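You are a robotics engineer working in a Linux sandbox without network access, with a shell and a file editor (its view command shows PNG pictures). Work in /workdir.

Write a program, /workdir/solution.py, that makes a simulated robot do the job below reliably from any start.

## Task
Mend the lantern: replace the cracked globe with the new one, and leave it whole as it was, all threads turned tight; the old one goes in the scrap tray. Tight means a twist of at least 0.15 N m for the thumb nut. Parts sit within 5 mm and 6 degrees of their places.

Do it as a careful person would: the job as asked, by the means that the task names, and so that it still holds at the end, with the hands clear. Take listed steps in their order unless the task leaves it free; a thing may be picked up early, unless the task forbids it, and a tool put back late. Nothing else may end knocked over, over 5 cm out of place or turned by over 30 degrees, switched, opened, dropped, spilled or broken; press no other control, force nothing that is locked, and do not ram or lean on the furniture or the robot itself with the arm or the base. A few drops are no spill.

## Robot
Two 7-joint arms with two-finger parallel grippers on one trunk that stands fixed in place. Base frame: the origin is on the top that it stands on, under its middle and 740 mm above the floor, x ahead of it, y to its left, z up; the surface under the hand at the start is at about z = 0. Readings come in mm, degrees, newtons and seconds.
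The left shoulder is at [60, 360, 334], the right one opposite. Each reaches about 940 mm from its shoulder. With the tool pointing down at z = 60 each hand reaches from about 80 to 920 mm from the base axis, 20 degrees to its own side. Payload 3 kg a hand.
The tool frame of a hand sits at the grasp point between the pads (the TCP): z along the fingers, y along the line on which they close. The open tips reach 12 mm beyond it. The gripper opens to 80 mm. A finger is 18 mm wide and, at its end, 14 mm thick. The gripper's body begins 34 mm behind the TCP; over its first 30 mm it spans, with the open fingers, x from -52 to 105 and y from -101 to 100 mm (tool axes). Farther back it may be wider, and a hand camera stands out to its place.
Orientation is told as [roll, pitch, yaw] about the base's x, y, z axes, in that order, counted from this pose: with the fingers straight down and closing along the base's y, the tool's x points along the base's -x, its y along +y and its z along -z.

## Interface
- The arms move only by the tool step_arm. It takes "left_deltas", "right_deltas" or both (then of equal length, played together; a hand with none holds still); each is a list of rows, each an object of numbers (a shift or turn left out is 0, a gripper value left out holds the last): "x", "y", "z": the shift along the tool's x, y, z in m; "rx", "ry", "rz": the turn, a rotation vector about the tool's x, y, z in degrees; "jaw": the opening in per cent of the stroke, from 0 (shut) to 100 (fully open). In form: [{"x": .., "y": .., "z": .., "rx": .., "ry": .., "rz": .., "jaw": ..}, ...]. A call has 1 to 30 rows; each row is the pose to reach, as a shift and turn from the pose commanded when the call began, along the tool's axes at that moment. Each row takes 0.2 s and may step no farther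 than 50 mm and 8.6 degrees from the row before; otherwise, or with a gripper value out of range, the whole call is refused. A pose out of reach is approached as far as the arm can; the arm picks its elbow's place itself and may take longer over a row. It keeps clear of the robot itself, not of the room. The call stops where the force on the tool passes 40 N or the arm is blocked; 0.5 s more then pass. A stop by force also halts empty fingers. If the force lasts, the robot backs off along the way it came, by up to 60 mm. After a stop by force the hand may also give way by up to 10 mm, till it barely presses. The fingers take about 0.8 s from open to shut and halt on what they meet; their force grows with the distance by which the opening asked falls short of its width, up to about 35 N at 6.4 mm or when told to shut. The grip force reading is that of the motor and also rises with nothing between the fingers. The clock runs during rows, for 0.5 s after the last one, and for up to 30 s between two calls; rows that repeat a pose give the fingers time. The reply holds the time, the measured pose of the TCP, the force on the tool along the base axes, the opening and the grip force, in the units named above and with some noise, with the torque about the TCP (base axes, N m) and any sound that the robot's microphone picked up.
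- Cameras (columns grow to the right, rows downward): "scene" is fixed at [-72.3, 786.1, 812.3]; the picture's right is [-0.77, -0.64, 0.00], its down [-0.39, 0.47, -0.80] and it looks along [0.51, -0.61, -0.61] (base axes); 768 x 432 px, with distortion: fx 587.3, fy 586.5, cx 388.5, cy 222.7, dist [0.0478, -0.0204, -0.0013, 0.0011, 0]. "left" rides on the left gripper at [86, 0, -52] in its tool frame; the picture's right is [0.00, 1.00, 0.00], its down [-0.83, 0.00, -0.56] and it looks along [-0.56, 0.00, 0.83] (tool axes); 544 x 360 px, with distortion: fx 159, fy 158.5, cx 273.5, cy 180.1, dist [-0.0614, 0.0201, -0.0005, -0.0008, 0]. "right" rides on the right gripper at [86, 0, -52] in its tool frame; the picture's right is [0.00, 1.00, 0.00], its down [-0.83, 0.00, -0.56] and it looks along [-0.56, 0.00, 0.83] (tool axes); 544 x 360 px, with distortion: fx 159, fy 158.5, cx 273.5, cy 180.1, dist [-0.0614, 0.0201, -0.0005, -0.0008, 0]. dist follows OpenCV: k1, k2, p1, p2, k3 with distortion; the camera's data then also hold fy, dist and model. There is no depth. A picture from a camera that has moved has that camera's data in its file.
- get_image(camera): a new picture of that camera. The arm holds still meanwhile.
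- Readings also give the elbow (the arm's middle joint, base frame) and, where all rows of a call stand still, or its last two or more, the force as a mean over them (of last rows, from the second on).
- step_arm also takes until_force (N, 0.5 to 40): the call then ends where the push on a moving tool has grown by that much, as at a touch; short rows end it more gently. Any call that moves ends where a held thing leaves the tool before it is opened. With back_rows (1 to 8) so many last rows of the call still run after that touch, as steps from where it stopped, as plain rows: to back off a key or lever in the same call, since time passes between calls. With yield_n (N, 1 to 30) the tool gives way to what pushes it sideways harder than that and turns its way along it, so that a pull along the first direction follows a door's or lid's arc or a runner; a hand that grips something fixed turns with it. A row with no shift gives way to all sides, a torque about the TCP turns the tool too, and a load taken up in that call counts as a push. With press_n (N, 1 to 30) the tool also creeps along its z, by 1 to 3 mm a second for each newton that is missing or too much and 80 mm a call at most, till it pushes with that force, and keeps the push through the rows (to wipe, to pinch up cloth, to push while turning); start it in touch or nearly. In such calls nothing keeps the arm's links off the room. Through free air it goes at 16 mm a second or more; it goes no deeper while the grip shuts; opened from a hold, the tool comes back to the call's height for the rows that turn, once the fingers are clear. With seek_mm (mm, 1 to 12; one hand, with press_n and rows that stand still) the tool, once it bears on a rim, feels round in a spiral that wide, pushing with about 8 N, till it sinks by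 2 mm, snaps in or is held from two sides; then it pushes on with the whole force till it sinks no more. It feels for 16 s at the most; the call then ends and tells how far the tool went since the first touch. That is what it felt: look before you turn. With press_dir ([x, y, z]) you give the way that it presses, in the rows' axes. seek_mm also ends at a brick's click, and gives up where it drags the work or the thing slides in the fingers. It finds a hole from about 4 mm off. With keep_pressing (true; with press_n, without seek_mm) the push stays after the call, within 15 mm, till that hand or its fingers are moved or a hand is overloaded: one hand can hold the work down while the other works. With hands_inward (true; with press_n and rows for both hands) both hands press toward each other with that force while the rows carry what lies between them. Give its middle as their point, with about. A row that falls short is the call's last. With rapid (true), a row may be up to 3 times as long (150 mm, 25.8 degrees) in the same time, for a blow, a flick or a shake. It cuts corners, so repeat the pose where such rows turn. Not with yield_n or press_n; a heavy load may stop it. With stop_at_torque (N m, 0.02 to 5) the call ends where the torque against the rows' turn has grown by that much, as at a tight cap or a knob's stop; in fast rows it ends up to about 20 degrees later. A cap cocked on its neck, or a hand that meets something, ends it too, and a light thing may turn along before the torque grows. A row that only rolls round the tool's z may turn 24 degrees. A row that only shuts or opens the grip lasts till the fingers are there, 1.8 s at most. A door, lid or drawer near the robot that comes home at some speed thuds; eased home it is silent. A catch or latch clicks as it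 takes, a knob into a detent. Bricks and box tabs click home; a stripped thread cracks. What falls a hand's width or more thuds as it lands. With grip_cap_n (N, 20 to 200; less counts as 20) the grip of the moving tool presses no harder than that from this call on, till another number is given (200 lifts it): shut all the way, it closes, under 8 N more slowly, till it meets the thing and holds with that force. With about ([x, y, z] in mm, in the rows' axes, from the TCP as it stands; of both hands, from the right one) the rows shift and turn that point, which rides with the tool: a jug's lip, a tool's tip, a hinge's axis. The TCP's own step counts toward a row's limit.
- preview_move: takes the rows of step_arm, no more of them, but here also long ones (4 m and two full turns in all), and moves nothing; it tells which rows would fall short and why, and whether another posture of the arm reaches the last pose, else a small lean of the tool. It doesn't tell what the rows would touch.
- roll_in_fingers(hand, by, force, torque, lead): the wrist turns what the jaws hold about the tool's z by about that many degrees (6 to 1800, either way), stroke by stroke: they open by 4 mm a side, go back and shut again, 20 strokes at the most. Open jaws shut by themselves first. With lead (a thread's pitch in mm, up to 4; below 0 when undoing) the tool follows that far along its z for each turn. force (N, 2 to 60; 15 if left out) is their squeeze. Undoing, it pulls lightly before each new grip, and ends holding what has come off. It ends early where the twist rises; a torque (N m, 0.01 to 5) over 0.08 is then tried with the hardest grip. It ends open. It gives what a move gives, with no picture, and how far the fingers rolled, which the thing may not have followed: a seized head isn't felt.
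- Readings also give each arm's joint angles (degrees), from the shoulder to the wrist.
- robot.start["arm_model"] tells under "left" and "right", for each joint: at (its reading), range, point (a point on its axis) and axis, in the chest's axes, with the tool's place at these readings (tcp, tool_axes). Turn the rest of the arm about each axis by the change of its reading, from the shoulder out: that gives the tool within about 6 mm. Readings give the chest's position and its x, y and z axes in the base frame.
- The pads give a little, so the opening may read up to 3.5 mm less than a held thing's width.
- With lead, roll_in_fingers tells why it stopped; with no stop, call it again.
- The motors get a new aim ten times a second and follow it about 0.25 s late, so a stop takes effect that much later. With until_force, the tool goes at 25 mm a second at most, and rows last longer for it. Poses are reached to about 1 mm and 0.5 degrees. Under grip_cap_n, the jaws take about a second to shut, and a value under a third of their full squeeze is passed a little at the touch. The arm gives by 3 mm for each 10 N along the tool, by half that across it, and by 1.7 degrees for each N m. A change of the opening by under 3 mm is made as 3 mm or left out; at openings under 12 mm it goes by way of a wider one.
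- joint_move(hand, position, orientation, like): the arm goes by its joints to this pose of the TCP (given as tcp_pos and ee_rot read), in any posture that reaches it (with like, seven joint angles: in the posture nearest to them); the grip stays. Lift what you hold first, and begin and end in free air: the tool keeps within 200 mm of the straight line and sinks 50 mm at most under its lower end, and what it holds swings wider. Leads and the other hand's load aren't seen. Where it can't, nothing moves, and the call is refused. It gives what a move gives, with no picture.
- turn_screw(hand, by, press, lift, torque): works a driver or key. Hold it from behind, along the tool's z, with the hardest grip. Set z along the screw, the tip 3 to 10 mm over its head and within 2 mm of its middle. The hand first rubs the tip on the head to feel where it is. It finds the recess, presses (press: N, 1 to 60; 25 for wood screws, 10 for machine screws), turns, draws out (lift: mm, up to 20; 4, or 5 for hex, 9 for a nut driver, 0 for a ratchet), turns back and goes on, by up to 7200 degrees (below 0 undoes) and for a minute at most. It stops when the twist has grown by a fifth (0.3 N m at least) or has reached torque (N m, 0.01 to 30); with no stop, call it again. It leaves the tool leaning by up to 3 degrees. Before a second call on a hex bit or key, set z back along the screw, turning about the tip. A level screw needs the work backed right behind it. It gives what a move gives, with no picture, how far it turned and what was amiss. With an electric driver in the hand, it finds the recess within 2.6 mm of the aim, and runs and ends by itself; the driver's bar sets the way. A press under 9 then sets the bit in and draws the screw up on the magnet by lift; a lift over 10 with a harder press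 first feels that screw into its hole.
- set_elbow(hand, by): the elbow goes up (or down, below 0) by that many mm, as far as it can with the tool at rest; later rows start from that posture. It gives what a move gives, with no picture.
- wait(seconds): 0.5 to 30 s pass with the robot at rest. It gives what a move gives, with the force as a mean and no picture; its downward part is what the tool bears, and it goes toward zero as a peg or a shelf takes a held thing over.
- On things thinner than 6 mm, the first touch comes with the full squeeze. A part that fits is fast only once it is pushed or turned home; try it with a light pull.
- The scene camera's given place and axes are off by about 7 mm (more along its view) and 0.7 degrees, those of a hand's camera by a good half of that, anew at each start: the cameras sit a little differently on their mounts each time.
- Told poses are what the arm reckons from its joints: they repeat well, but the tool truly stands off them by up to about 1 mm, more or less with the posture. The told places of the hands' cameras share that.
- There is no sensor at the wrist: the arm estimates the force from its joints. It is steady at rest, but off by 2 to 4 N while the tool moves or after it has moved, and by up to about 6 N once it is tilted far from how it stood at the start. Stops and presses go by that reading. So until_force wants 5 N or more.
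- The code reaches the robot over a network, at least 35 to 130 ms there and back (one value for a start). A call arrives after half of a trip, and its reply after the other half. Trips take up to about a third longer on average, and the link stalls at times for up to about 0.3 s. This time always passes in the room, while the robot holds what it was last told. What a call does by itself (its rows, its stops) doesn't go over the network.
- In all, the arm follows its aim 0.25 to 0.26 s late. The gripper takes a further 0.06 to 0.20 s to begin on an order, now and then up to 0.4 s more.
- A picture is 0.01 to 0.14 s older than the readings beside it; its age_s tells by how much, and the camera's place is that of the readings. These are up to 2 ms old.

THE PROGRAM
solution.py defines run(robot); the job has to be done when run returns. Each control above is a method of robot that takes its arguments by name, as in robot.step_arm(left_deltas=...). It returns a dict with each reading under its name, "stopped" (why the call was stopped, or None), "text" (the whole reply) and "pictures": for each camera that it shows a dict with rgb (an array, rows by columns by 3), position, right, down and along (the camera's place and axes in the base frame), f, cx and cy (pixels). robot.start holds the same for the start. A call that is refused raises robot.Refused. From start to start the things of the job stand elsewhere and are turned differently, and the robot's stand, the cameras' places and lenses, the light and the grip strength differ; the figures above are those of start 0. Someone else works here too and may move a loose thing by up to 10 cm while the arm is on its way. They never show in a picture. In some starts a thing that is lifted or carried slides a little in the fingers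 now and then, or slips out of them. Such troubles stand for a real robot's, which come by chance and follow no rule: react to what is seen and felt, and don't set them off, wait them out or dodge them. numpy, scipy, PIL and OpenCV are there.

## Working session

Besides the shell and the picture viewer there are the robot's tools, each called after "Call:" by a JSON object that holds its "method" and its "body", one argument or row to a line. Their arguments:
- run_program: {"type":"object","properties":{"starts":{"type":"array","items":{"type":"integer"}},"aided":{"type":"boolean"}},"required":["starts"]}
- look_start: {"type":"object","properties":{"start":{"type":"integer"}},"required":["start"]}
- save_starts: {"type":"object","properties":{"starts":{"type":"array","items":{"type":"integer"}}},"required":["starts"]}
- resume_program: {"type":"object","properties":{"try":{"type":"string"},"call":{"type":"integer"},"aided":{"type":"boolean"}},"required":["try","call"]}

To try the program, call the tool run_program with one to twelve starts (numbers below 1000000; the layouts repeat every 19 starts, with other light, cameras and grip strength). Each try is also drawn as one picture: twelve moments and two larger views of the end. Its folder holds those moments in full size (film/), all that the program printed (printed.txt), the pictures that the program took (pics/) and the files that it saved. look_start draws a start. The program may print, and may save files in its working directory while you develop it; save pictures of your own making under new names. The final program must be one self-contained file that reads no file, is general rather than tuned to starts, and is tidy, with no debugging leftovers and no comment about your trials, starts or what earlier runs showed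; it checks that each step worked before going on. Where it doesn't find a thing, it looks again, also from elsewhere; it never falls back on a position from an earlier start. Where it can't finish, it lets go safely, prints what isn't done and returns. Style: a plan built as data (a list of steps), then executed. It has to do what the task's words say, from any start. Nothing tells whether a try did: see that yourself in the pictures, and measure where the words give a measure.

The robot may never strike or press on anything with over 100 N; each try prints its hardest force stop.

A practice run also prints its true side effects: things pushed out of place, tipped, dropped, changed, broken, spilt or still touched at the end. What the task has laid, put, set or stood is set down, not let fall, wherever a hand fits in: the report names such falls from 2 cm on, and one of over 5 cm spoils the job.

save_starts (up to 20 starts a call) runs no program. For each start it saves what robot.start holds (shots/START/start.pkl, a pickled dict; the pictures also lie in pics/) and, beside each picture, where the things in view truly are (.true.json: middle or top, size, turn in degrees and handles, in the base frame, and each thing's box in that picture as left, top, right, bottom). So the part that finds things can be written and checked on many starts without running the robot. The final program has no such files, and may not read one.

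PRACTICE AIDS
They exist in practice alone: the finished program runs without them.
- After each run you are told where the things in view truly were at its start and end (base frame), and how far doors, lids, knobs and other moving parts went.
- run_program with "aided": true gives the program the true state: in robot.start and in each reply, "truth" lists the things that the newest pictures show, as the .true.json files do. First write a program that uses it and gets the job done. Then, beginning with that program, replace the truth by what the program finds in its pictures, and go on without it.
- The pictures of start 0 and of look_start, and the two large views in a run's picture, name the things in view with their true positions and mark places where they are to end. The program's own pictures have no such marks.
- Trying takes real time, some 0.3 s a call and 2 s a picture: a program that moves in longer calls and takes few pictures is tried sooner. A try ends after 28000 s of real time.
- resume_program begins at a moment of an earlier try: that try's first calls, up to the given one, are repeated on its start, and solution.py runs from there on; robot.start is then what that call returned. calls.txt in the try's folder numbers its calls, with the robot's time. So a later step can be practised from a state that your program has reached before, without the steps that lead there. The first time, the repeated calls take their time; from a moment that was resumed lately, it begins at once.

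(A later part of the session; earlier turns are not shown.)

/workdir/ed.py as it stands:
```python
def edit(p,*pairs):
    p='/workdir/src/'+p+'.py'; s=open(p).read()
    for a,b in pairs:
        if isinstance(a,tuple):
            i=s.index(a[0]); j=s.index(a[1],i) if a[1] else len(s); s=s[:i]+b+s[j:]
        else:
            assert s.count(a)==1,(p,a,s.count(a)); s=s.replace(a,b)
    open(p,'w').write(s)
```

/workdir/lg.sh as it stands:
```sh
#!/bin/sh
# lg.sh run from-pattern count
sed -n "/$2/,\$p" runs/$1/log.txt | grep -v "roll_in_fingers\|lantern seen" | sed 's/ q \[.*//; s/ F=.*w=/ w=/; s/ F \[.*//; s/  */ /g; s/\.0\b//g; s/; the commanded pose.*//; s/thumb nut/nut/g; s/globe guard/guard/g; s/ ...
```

Call:
{"method": "run_program", "body": {
  "starts": [324,327,329,332,333,334,335,336,337,338],
  "aided": true
}}

```text
start 324: the program crashed; ended at 560 s after 224 calls; force stops 0; side effects: gl old was dropped, not set down; picture: runs/031_start324/film.png
truly, at the start (base frame, mm): gas lantern base middle [367.0, 207.0, 129.0], turned -105.0 degrees; new globe middle [338.0, 56.0, 41.0], turned -70.0 degrees; globe guard middle [367.0, 207.0, 167.0], turned -105.0 degrees; lantern shade middle [367.0, 207.0, 220.0], turned -105.0 degrees; vent cap middle [367.0, 207.0, 240.0], turned -105.0 degrees; thumb nut middle [367.0, 207.0, 255.0], turned -105.0 degrees; cracked globe middle [367.0, 207.0, 159.0], turned -105.0 degrees; scrap top [332.0, -159.0, 4.0], turned -93.0 degrees; leaflet middle [590.0, 479.0, 133.0], turned -80.0 degrees
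truly, at the end (base frame, mm): gas lantern base middle [366.0, 207.0, 129.0], turned -105.0 degrees; new globe middle [339.0, 56.0, 41.0], turned -70.0 degrees; globe guard middle [516.0, -141.0, 49.0], turned -165.0 degrees; lantern shade middle [591.0, -32.0, 12.0], turned -134.0 degrees; vent cap middle [476.0, -6.0, 9.0], turned -134.0 degrees; thumb nut middle [494.0, 74.0, 7.0], turned -145.0 degrees; cracked globe middle [279.0, 107.0, 29.0], turned -171.0 degrees; scrap top [332.0, -159.0, 4.0], turned -93.0 degrees
Traceback (most recent call last):
  File "solution.py", line 1688, in run
    try: _run(_R)
         ~~~~^^^^
  File "solution.py", line 1715, in _exp
    if not job.attempt(*step):
           ~~~~~~~~~~~^^^^^^^
  File "solution.py", line 1574, in attempt
    action(self, *parts)
    ~~~~~~^^^^^^^^^^^^^^
  File "solution.py", line 1242, in scrap
    self.bring(part, lambda: [world.tray + UP * TRAY_FLOOR])
    ~~~~~~~~~~^^^^^^^^^^^^^^^^^^^^^^^^^^^^^^^^^^^^^^^^^^^^^^
  File "solution.py", line 1403, in bring
    rescue = Route() if usual.room > GOOD_ROOM or part in world.stack else routes.rescue(part, lie)
                                                                           ~~~~~~~~~~~~~^^^^^^^^^^^
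  File "solution.py", line 1146, in rescue
    ends = [lie] + [Lie(lie.at(part.shape.height), -lie.axis)] * (part.two_way and lie.on_side)
                   ~~~~~~~~~~~~~~~~~~~~~~~~~~~~~~~~~~~~~~~~~~~~^~~~~~~~~~~~~~~~~~~~~~~~~~~~~~~~
TypeError: can't multiply sequence by non-int of type 'numpy.bool'

start 327: the program crashed; ended at 583 s after 228 calls; force stops 0; side effects: gl old was dropped, not set down; picture: runs/031_start327/film.png
truly, at the start (base frame, mm): gas lantern base middle [410.0, 90.0, 129.0], turned -98.0 degrees; new globe middle [320.0, -60.0, 41.0], turned 0.0 degrees; globe guard middle [410.0, 90.0, 167.0], turned -98.0 degrees; lantern shade middle [410.0, 90.0, 220.0], turned -98.0 degrees; vent cap middle [410.0, 90.0, 240.0], turned -98.0 degrees; thumb nut middle [410.0, 90.0, 255.0], turned -98.0 degrees; cracked globe middle [410.0, 90.0, 159.0], turned -98.0 degrees; scrap top [513.0, -257.0, 4.0], turned -123.0 degrees; leaflet middle [649.0, 380.0, 133.0], turned -88.0 degrees; scrap tray middle [513.0, -257.0, 15.0], turned -123.0 degrees
truly, at the end (base frame, mm): gas lantern base middle [410.0, 90.0, 129.0], turned -98.0 degrees; new globe middle [316.0, -59.0, 41.0], turned -1.0 degrees; globe guard middle [604.0, -99.0, 49.0], turned -124.0 degrees; lantern shade middle [261.0, 195.0, 12.0], turned -68.0 degrees; vent cap middle [472.0, -84.0, 9.0], turned -67.0 degrees; thumb nut middle [555.0, -24.0, 7.0], turned 20.0 degrees; cracked globe middle [388.0, -55.0, 29.0], turned -35.0 degrees; scrap top [513.0, -257.0, 4.0], turned -123.0 degrees
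Traceback (most recent call last):
  File "solution.py", line 1688, in run
    try: _run(_R)
         ~~~~^^^^
  File "solution.py", line 1715, in _exp
    if not job.attempt(*step):
           ~~~~~~~~~~~^^^^^^^
  File "solution.py", line 1574, in attempt
    action(self, *parts)
    ~~~~~~^^^^^^^^^^^^^^
  File "solution.py", line 1242, in scrap
    self.bring(part, lambda: [world.tray + UP * TRAY_FLOOR])
    ~~~~~~~~~~^^^^^^^^^^^^^^^^^^^^^^^^^^^^^^^^^^^^^^^^^^^^^^
  File "solution.py", line 1403, in bring
    rescue = Route() if usual.room > GOOD_ROOM or part in world.stack else routes.rescue(part, lie)
                                                                           ~~~~~~~~~~~~~^^^^^^^^^^^
  File "solution.py", line 1146, in rescue
    ends = [lie] + [Lie(lie.at(part.shape.height), -lie.axis)] * (part.two_way and lie.on_side)
                   ~~~~~~~~~~~~~~~~~~~~~~~~~~~~~~~~~~~~~~~~~~~~^~~~~~~~~~~~~~~~~~~~~~~~~~~~~~~~
TypeError: can't multiply sequence by non-int of type 'numpy.bool'

start 329: the program ran to its end; ended at 586 s after 236 calls; force stops 0; side effects: gl old was dropped, not set down; picture: runs/031_start329/film.png
truly, at the start (base frame, mm): gas lantern base middle [381.0, 106.0, 129.0], turned -110.0 degrees; new globe middle [271.0, -54.0, 41.0], turned 30.0 degrees; globe guard middle [381.0, 106.0, 167.0], turned -110.0 degrees; lantern shade middle [381.0, 106.0, 220.0], turned -110.0 degrees; vent cap middle [381.0, 106.0, 240.0], turned -110.0 degrees; thumb nut middle [381.0, 106.0, 255.0], turned -110.0 degrees; cracked globe middle [381.0, 106.0, 159.0], turned -110.0 degrees; scrap top [375.0, -220.0, 4.0], turned -119.0 degrees; leaflet middle [606.0, 392.0, 133.0], turned -93.0 degrees
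truly, at the end (base frame, mm): gas lantern base middle [381.0, 106.0, 129.0], turned -109.0 degrees; new globe middle [271.0, -54.0, 41.0], turned 30.0 degrees; globe guard middle [566.0, -196.0, 49.0], turned -140.0 degrees; lantern shade middle [604.0, -67.0, 12.0], turned -139.0 degrees; vent cap middle [496.0, -121.0, 9.0], turned -140.0 degrees; thumb nut middle [484.0, -45.0, 7.0], turned -67.0 degrees; cracked globe middle [372.0, -148.0, 71.0], turned -111.0 degrees; scrap top [375.0, -220.0, 4.0], turned -119.0 degrees; scrap tray middle [375.0, -220.0, 15.0], turned -119.0 degrees
2 troubles 0 slips ['mended']

start 332: the program ran to its end; ended at 439 s after 167 calls; force stops 0; side effects: none; picture: runs/031_start332/film.png
truly, at the start (base frame, mm): gas lantern base middle [291.0, 123.0, 129.0], turned -63.0 degrees; new globe middle [442.0, 82.0, 41.0], turned 101.0 degrees; globe guard middle [291.0, 123.0, 167.0], turned -63.0 degrees; lantern shade middle [291.0, 123.0, 220.0], turned -63.0 degrees; vent cap middle [291.0, 123.0, 240.0], turned -63.0 degrees; thumb nut middle [291.0, 123.0, 255.0], turned -63.0 degrees; cracked globe middle [291.0, 123.0, 159.0], turned -63.0 degrees; scrap top [262.0, -172.0, 4.0], turned -108.0 degrees; leaflet middle [634.0, 377.0, 133.0], turned -96.0 degrees
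truly, at the end (base frame, mm): gas lantern base middle [291.0, 123.0, 129.0], turned -63.0 degrees; new globe middle [442.0, 82.0, 41.0], turned 101.0 degrees; globe guard middle [445.0, -166.0, 49.0], turned -63.0 degrees; lantern shade middle [551.0, -22.0, 12.0], turned -92.0 degrees; vent cap middle [441.0, -65.0, 9.0], turned -93.0 degrees; thumb nut middle [366.0, -45.0, 7.0], turned -119.0 degrees; cracked globe middle [267.0, -155.0, 45.0], turned 21.0 degrees; scrap top [262.0, -172.0, 4.0], turned -108.0 degrees; scrap tray middle [262.0, -172.0, 15.0], turned -108.0 degrees
1 troubles 0 slips ['mended']

start 333: the program crashed; ended at 568 s after 223 calls; force stops 0; side effects: gl old was dropped, not set down; picture: runs/031_start333/film.png
truly, at the start (base frame, mm): gas lantern base middle [315.0, 210.0, 129.0], turned -121.0 degrees; new globe middle [305.0, 33.0, 41.0], turned -116.0 degrees; globe guard middle [315.0, 210.0, 167.0], turned -121.0 degrees; lantern shade middle [315.0, 210.0, 220.0], turned -121.0 degrees; vent cap middle [315.0, 210.0, 240.0], turned -121.0 degrees; thumb nut middle [315.0, 210.0, 255.0], turned -121.0 degrees; cracked globe middle [315.0, 210.0, 159.0], turned -121.0 degrees; scrap top [524.0, -91.0, 4.0], turned -97.0 degrees; scrap tray middle [524.0, -91.0, 15.0], turned -97.0 degrees; leaflet middle [632.0, 464.0, 133.0], turned -73.0 degrees
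truly, at the end (base frame, mm): gas lantern base middle [315.0, 210.0, 129.0], turned -121.0 degrees; new globe middle [303.0, 33.0, 41.0], turned -116.0 degrees; globe guard middle [621.0, 59.0, 49.0], turned -151.0 degrees; lantern shade middle [362.0, -105.0, 12.0], turned -121.0 degrees; vent cap middle [521.0, 69.0, 9.0], turned -151.0 degrees; thumb nut middle [447.0, 80.0, 7.0], turned -115.0 degrees; cracked globe middle [358.0, 64.0, 28.0], turned -175.0 degrees; scrap top [524.0, -91.0, 4.0], turned -97.0 degrees
Traceback (most recent call last):
  File "solution.py", line 1688, in run
    try: _run(_R)
         ~~~~^^^^
  File "solution.py", line 1715, in _exp
    if not job.attempt(*step):
           ~~~~~~~~~~~^^^^^^^
  File "solution.py", line 1574, in attempt
    action(self, *parts)
    ~~~~~~^^^^^^^^^^^^^^
  File "solution.py", line 1242, in scrap
    self.bring(part, lambda: [world.tray + UP * TRAY_FLOOR])
    ~~~~~~~~~~^^^^^^^^^^^^^^^^^^^^^^^^^^^^^^^^^^^^^^^^^^^^^^
  File "solution.py", line 1403, in bring
    rescue = Route() if usual.room > GOOD_ROOM or part in world.stack else routes.rescue(part, lie)
                                                                           ~~~~~~~~~~~~~^^^^^^^^^^^
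  File "solution.py", line 1146, in rescue
    ends = [lie] + [Lie(lie.at(part.shape.height), -lie.axis)] * (part.two_way and lie.on_side)
                   ~~~~~~~~~~~~~~~~~~~~~~~~~~~~~~~~~~~~~~~~~~~~^~~~~~~~~~~~~~~~~~~~~~~~~~~~~~~~
TypeError: can't multiply sequence by non-int of type 'numpy.bool'

start 334: the program ran to its end; ended at 428 s after 169 calls; force stops 0; side effects: none; picture: runs/031_start334/film.png
truly, at the start (base frame, mm): gas lantern base middle [492.0, 179.0, 129.0], turned -101.0 degrees; new globe middle [148.0, -8.0, 41.0], turned -54.0 degrees; globe guard middle [492.0, 179.0, 167.0], turned -101.0 degrees; lantern shade middle [492.0, 179.0, 220.0], turned -101.0 degrees; vent cap middle [492.0, 179.0, 240.0], turned -101.0 degrees; thumb nut middle [492.0, 179.0, 255.0], turned -101.0 degrees; cracked globe middle [492.0, 179.0, 159.0], turned -101.0 degrees; scrap top [487.0, -212.0, 4.0], turned -62.0 degrees; leaflet middle [625.0, 542.0, 133.0], turned -75.0 degrees
truly, at the end (base frame, mm): gas lantern base middle [492.0, 179.0, 129.0], turned -101.0 degrees; new globe middle [148.0, -8.0, 41.0], turned -54.0 degrees; globe guard middle [280.0, 155.0, 49.0], turned -71.0 degrees; lantern shade middle [550.0, 4.0, 12.0], turned -128.0 degrees; vent cap middle [344.0, 69.0, 9.0], turned 169.0 degrees; thumb nut middle [436.0, 5.0, 7.0], turned -85.0 degrees; cracked globe middle [486.0, -190.0, 45.0], turned -158.0 degrees; scrap top [487.0, -212.0, 4.0], turned -62.0 degrees; scrap tray middle [487.0, -212.0, 15.0], turned -62.0 degrees
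1 troubles 0 slips ['mended']

start 335: the program crashed; ended at 521 s after 208 calls; force stops 0; side effects: gl old is still touched; gl old was dropped, not set down; picture: runs/031_start335/film.png
truly, at the start (base frame, mm): gas lantern base middle [220.0, 215.0, 129.0], turned -124.0 degrees; new globe middle [358.0, -23.0, 41.0], turned 155.0 degrees; globe guard middle [220.0, 215.0, 167.0], turned -124.0 degrees; lantern shade middle [220.0, 215.0, 220.0], turned -124.0 degrees; vent cap middle [220.0, 215.0, 240.0], turned -124.0 degrees; thumb nut middle [220.0, 215.0, 255.0], turned -124.0 degrees; cracked globe middle [220.0, 215.0, 159.0], turned -124.0 degrees; scrap top [198.0, -78.0, 4.0], turned -72.0 degrees; leaflet middle [563.0, 505.0, 133.0], turned -82.0 degrees
truly, at the end (base frame, mm): gas lantern base middle [220.0, 215.0, 129.0], turned -124.0 degrees; new globe middle [358.0, -23.0, 41.0], turned 155.0 degrees; globe guard middle [505.0, -129.0, 49.0], turned -154.0 degrees; lantern shade middle [510.0, 6.0, 12.0], turned -154.0 degrees; vent cap middle [460.0, 116.0, 9.0], turned -153.0 degrees; thumb nut middle [385.0, 130.0, 7.0], turned -79.0 degrees; cracked globe middle [90.0, 236.0, 29.0], turned -76.0 degrees; scrap top [198.0, -79.0, 4.0], turned -72.0 degrees
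Traceback (most recent call last):
  File "solution.py", line 1688, in run
    try: _run(_R)
         ~~~~^^^^
  File "solution.py", line 1715, in _exp
    if not job.attempt(*step):
           ~~~~~~~~~~~^^^^^^^
  File "solution.py", line 1574, in attempt
    action(self, *parts)
    ~~~~~~^^^^^^^^^^^^^^
  File "solution.py", line 1242, in scrap
    self.bring(part, lambda: [world.tray + UP * TRAY_FLOOR])
    ~~~~~~~~~~^^^^^^^^^^^^^^^^^^^^^^^^^^^^^^^^^^^^^^^^^^^^^^
  File "solution.py", line 1403, in bring
    rescue = Route() if usual.room > GOOD_ROOM or part in world.stack else routes.rescue(part, lie)
                                                                           ~~~~~~~~~~~~~^^^^^^^^^^^
  File "solution.py", line 1146, in rescue
    ends = [lie] + [Lie(lie.at(part.shape.height), -lie.axis)] * (part.two_way and lie.on_side)
                   ~~~~~~~~~~~~~~~~~~~~~~~~~~~~~~~~~~~~~~~~~~~~^~~~~~~~~~~~~~~~~~~~~~~~~~~~~~~~
TypeError: can't multiply sequence by non-int of type 'numpy.bool'

start 336: the program crashed; ended at 569 s after 227 calls; force stops 0; side effects: gl old was dropped, not set down; picture: runs/031_start336/film.png
truly, at the start (base frame, mm): gas lantern base middle [460.0, 137.0, 129.0], turned -83.0 degrees; new globe middle [318.0, -23.0, 41.0], turned 154.0 degrees; globe guard middle [460.0, 137.0, 167.0], turned -83.0 degrees; lantern shade middle [460.0, 137.0, 220.0], turned -83.0 degrees; vent cap middle [460.0, 137.0, 240.0], turned -83.0 degrees; thumb nut middle [460.0, 137.0, 255.0], turned -83.0 degrees; cracked globe middle [460.0, 137.0, 159.0], turned -83.0 degrees; scrap top [279.0, -257.0, 4.0], turned -118.0 degrees; leaflet middle [682.0, 429.0, 133.0], turned -88.0 degrees
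truly, at the end (base frame, mm): gas lantern base middle [460.0, 137.0, 129.0], turned -83.0 degrees; new globe middle [320.0, -21.0, 41.0], turned 162.0 degrees; globe guard middle [226.0, 135.0, 49.0], turned -54.0 degrees; lantern shade middle [451.0, -96.0, 12.0], turned -113.0 degrees; vent cap middle [291.0, 210.0, 9.0], turned -83.0 degrees; thumb nut middle [535.0, -29.0, 7.0], turned -105.0 degrees; cracked globe middle [419.0, -33.0, 29.0], turned 136.0 degrees; scrap top [279.0, -257.0, 4.0], turned -118.0 degrees
Traceback (most recent call last):
  File "solution.py", line 1688, in run
    try: _run(_R)
         ~~~~^^^^
  File "solution.py", line 1715, in _exp
    if not job.attempt(*step):
           ~~~~~~~~~~~^^^^^^^
  File "solution.py", line 1574, in attempt
    action(self, *parts)
    ~~~~~~^^^^^^^^^^^^^^
  File "solution.py", line 1242, in scrap
    self.bring(part, lambda: [world.tray + UP * TRAY_FLOOR])
    ~~~~~~~~~~^^^^^^^^^^^^^^^^^^^^^^^^^^^^^^^^^^^^^^^^^^^^^^
  File "solution.py", line 1403, in bring
    rescue = Route() if usual.room > GOOD_ROOM or part in world.stack else routes.rescue(part, lie)
                                                                           ~~~~~~~~~~~~~^^^^^^^^^^^
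  File "solution.py", line 1146, in rescue
    ends = [lie] + [Lie(lie.at(part.shape.height), -lie.axis)] * (part.two_way and lie.on_side)
                   ~~~~~~~~~~~~~~~~~~~~~~~~~~~~~~~~~~~~~~~~~~~~^~~~~~~~~~~~~~~~~~~~~~~~~~~~~~~~
TypeError: can't multiply sequence by non-int of type 'numpy.bool'

start 337: the program crashed; ended at 480 s after 180 calls; force stops 0; side effects: gl old was dropped, not set down; picture: runs/031_start337/film.png
truly, at the start (base frame, mm): gas lantern base middle [286.0, 169.0, 129.0], turned -89.0 degrees; new globe middle [457.0, -72.0, 41.0], turned -90.0 degrees; globe guard middle [286.0, 169.0, 167.0], turned -89.0 degrees; lantern shade middle [286.0, 169.0, 220.0], turned -89.0 degrees; vent cap middle [286.0, 169.0, 240.0], turned -89.0 degrees; thumb nut middle [286.0, 169.0, 255.0], turned -89.0 degrees; cracked globe middle [286.0, 169.0, 159.0], turned -89.0 degrees; scrap top [474.0, -221.0, 4.0], turned -70.0 degrees
truly, at the end (base frame, mm): gas lantern base middle [286.0, 168.0, 129.0], turned -89.0 degrees; new globe middle [460.0, -70.0, 41.0], turned -90.0 degrees; globe guard middle [277.0, -49.0, 49.0], turned -59.0 degrees; lantern shade middle [601.0, -31.0, 12.0], turned -114.0 degrees; vent cap middle [525.0, 65.0, 9.0], turned -120.0 degrees; thumb nut middle [460.0, 110.0, 7.0], turned -11.0 degrees; cracked globe middle [363.0, -90.0, 29.0], turned -72.0 degrees; scrap top [474.0, -221.0, 4.0], turned -70.0 degrees
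Traceback (most recent call last):
  File "solution.py", line 1688, in run
    try: _run(_R)
         ~~~~^^^^
  File "solution.py", line 1715, in _exp
    if not job.attempt(*step):
           ~~~~~~~~~~~^^^^^^^
  File "solution.py", line 1574, in attempt
    action(self, *parts)
    ~~~~~~^^^^^^^^^^^^^^
  File "solution.py", line 1242, in scrap
    self.bring(part, lambda: [world.tray + UP * TRAY_FLOOR])
    ~~~~~~~~~~^^^^^^^^^^^^^^^^^^^^^^^^^^^^^^^^^^^^^^^^^^^^^^
  File "solution.py", line 1403, in bring
    rescue = Route() if usual.room > GOOD_ROOM or part in world.stack else routes.rescue(part, lie)
                                                                           ~~~~~~~~~~~~~^^^^^^^^^^^
  File "solution.py", line 1146, in rescue
    ends = [lie] + [Lie(lie.at(part.shape.height), -lie.axis)] * (part.two_way and lie.on_side)
                   ~~~~~~~~~~~~~~~~~~~~~~~~~~~~~~~~~~~~~~~~~~~~^~~~~~~~~~~~~~~~~~~~~~~~~~~~~~~~
TypeError: can't multiply sequence by non-int of type 'numpy.bool'

start 338: the program crashed; ended at 527 s after 194 calls; force stops 0; side effects: gl old was dropped, not set down; picture: runs/031_start338/film.png
truly, at the start (base frame, mm): gas lantern base middle [231.0, 177.0, 129.0], turned -174.0 degrees; new globe middle [358.0, 4.0, 41.0], turned 37.0 degrees; globe guard middle [231.0, 177.0, 167.0], turned -174.0 degrees; lantern shade middle [231.0, 177.0, 220.0], turned -174.0 degrees; vent cap middle [231.0, 177.0, 240.0], turned -174.0 degrees; thumb nut middle [231.0, 177.0, 255.0], turned -174.0 degrees; cracked globe middle [231.0, 177.0, 159.0], turned -174.0 degrees; scrap top [386.0, -185.0, 4.0], turned -117.0 degrees; leaflet middle [615.0, 417.0, 133.0], turned -90.0 degrees
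truly, at the end (base frame, mm): gas lantern base middle [231.0, 177.0, 129.0], turned -174.0 degrees; new globe middle [354.0, 11.0, 41.0], turned 29.0 degrees; globe guard middle [571.0, -193.0, 49.0], turned 126.0 degrees; lantern shade middle [615.0, -69.0, 12.0], turned 127.0 degrees; vent cap middle [503.0, -28.0, 9.0], turned 156.0 degrees; thumb nut middle [501.0, 56.0, 7.0], turned -38.0 degrees; cracked globe middle [347.0, -58.0, 28.0], turned -71.0 degrees; scrap top [386.0, -190.0, 4.0], turned -116.0 degrees
Traceback (most recent call last):
  File "solution.py", line 1688, in run
    try: _run(_R)
         ~~~~^^^^
  File "solution.py", line 1715, in _exp
    if not job.attempt(*step):
           ~~~~~~~~~~~^^^^^^^
  File "solution.py", line 1574, in attempt
    action(self, *parts)
    ~~~~~~^^^^^^^^^^^^^^
  File "solution.py", line 1242, in scrap
    self.bring(part, lambda: [world.tray + UP * TRAY_FLOOR])
    ~~~~~~~~~~^^^^^^^^^^^^^^^^^^^^^^^^^^^^^^^^^^^^^^^^^^^^^^
  File "solution.py", line 1403, in bring
    rescue = Route() if usual.room > GOOD_ROOM or part in world.stack else routes.rescue(part, lie)
                                                                           ~~~~~~~~~~~~~^^^^^^^^^^^
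  File "solution.py", line 1146, in rescue
    ends = [lie] + [Lie(lie.at(part.shape.height), -lie.axis)] * (part.two_way and lie.on_side)
                   ~~~~~~~~~~~~~~~~~~~~~~~~~~~~~~~~~~~~~~~~~~~~^~~~~~~~~~~~~~~~~~~~~~~~~~~~~~~~
TypeError: can't multiply sequence by non-int of type 'numpy.bool'
```

```bash
cd /workdir; python3 - <<'E'
from ed import edit
edit('c_parts',("        return abs(self.axis[2]) < 0.98","        return bool(abs(self.axis[2]) < 0.98)"))
E
cat t32.py; for s in 324 327 329 332 333 334 335 336 337 338; do echo "== $s"; grep -A1 PROBE runs/031_start$s/log.txt | tail -1 | sed 's/.*h //; s/true.*//'; ./lg.sh 031_start$s "FORCED" 60 170 | sed 's/cracked globe/old/' | grep -v "score 0.[01]\|File\|\^\|^ *[a-z]*[ .(].*[(=]" | head -14; done
```

```text
from t21 import *
rng=np.random.default_rng(int(sys.argv[1])); RP=list(G['OWN_POSTS'])
def prepared(s,part):
    w,R=world(s)
    for p in (NUT,CAP,SHADE,GUARD):
        if p is part: break
        w.place(p,standing(R.parking(p)[0]))
    w.drop(part); return w,R
def sample(s,part,w,R):
    park=R.parking(part)[0]
    for _ in range(1000):
        ax=[UP,-UP if 180 in part.leans else UP,heading(rng.uniform(0,360))][rng.choice(3,p=[.35,.25,.4])]
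        lie0=resting(part,np.zeros(3),ax); mid=lie0.at(part.shape.height/2)*[1,1,0]
        pts=np.vstack([lie0.ring(r,h) for r,h in part.shape.circles])-mid
        u=max(0,rng.uniform(-.5,1)); c=w.lantern+(park-w.lantern)*u+heading(rng.uniform(0,360))*rng.uniform(0,230 if abs(ax[2])<.5 else 170)
        P=pts+c
        if w.room_at(P).min()>0 and all(apart(P,np.array(p)).min()>p[2] and apart(c,np.array(p))>p[2]+10 for p in w.posts() if p[4]<pts[:,2].max() and p[3]>0): break
    return Lie(lie0.foot-mid+c+UP*w.surface(c)[2],ax),c
if __name__=='__main__':
  for n in range(int(sys.argv[2])):
    G['OWN_POSTS'][:]=RP
    s=rng.integers(19); part=[NUT,CAP,GUARD][n%3]; w,R=prepared(s,part)
    lie,c=sample(s,part,w,R); w.place(part,lie); t0=time.time(); out=[]
    L=Routes(Chain(pickle.load(open(f'shots/{s}/start.pkl','rb')),'left'),w); park=R.parking(part); L.parking=lambda p:park
    for X in (R,L):
        look=max(X.circuit(c,st+[part.shape.height,0,0]).room for st in ROUND_A_PART)
        r=X.rescue(part,lie); out.append(f'look {look:.1f} room {r.room:.2f}')
        if look>0.3 and r.room>0.1: break
        G['OWN_POSTS'][:]=[(x,-y,a,b) for x,y,a,b in RP]
    print(s,part.name[-5:],f'lean {lie.lean:.0f}',c[:2].astype(int),'rel',(c-w.lantern)[:2].astype(int),f'd {apart(c,w.lantern):.0f} free {w.room_at(c):.0f}',' | '.join(out),f'{time.time()-t0:.0f}s',flush=True)
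== 324
118.0 score 0.50 
 FORCED DROP at [ 338.1 -129. 171.8 -67.7 64.9]
 trouble: forced
Traceback (most recent call last):
TypeError: can't multiply sequence by non-int of type 'numpy.bool'

== 327
118.2 score 0.47 
 FORCED DROP at [ 505.7 -226.9 171.4 135. 65.1]
 trouble: forced
Traceback (most recent call last):
TypeError: can't multiply sequence by non-int of type 'numpy.bool'

== 329
117.7 score 0.47 
 FORCED DROP at [ 376.2 -201.7 150.4 119.6 65.1]
 trouble: forced
 trouble: the old is not in sight
mended
clock 585.9 cpu 49
== 332
117.7 score 0.47 
 FORCED DROP at [ 264.9 -169.9 125. -119.9 64.9]
 trouble: forced
mended
clock 438.8 cpu 28
== 333
117.5 score 0.51 
 FORCED DROP at [506.5 -65.9 172. 122.9 65.3]
 trouble: forced
Traceback (most recent call last):
TypeError: can't multiply sequence by non-int of type 'numpy.bool'

== 334
117.9 score 0.48 
 FORCED DROP at [ 486.8 -209.1 125.6 -89.7 65.3]
 trouble: forced
 [162|46] missing ['lantern']
mended
clock 428 cpu 28
== 335
117.6 score 0.47 
 FORCED DROP at [205.4 -15.5 253.3 173.2 64.9]
 trouble: forced
Traceback (most recent call last):
TypeError: can't multiply sequence by non-int of type 'numpy.bool'

== 336
118.1 score 0.49 
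 FORCED DROP at [ 286.7 -236.8 147.5 164. 65.6]
 trouble: forced
Traceback (most recent call last):
TypeError: can't multiply sequence by non-int of type 'numpy.bool'

== 337
117.4 score 0.48 
 FORCED DROP at [ 444.1 -160.3 219.5 165.1 64.9]
 trouble: forced
Traceback (most recent call last):
TypeError: can't multiply sequence by non-int of type 'numpy.bool'

== 338
117.5 score 0.47 
 FORCED DROP at [ 382.7 -172.7 148.3 107.2 65.2]
 trouble: forced
Traceback (most recent call last):
TypeError: can't multiply sequence by non-int of type 'numpy.bool'
```

```bash
cd /workdir; ls; wc -l src/*; cat mk.sh; ls runs | tail -15
```

```text
__pycache__
cam.py
e1.py
e2.py
e3.py
e4.py
e5.py
ed.py
h.py
kin.py
lg.sh
lib0.py
mk.sh
mont.py
off.py
pics
pv.py
runs
shots
show.py
solution.py
src
start0
t1.py
t10.py
t11.py
t12.py
t13.py
t14.py
t15.py
t16.py
t17.py
t18.py
t19.py
t2.py
t20.py
t21.py
t22.py
t23.py
t24.py
t25.py
t26.py
t27.py
t28.py
t29.py
t3.py
t30.py
t31.py
t32.py
t33.py
t34.py
t35.py
t36.py
t37.py
t38.py
t39.py
t4.py
t40.py
t41.py
t42.py
t43.py
t44.py
t45.py
t46.py
t47.py
t48.py
t49.py
t5.py
t50.py
t51.py
t52.py
t53.py
t54.py
t55.py
t56.py
t57.py
t58.py
t59.py
t6.py
t60.py
t61.py
t62.py
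t63.py
t64.py
t65.py
t66.py
t67.py
t68.py
t69.py
t7.py
t70.py
t71.py
t72.py
t73.py
t74.py
t8.py
t9.py
tmp
    28 src/a_head.py
   242 src/b_arm.py
   183 src/c_parts.py
   224 src/d_plan.py
     6 src/dev_base.py
    49 src/dev_log.py
    24 src/dev_rec.py
   191 src/e_view.py
   307 src/f_world.py
   444 src/g_job.py
   110 src/x_aided.py
    30 src/x_drop.py
    31 src/x_flip.py
    30 src/x_flip2.py
    19 src/x_grip.py
    10 src/x_look.py
    29 src/x_now.py
    40 src/x_nut.py
    21 src/x_nut2.py
    28 src/x_old.py
    28 src/x_probe.py
    20 src/x_resume.py
     7 src/x_survey.py
  2101 total
#!/bin/sh
cd /workdir/src; cat a_head.py b_arm.py c_parts.py e_view.py f_world.py d_plan.py g_job.py > ../tmp/final.py
if [ "$1" = dev ]; then cat ../tmp/final.py dev_rec.py dev_log.py $2 > ../solution.py; else cp ../tmp/final.py ../solution.py; fi
python3 -m py_compile ../solution.py; wc -l ../solution.py
028_start329
028_start330
028_start331
029_start327
030_start339
031_start324
031_start327
031_start329
031_start332
031_start333
031_start334
031_start335
031_start336
031_start337
031_start338
```

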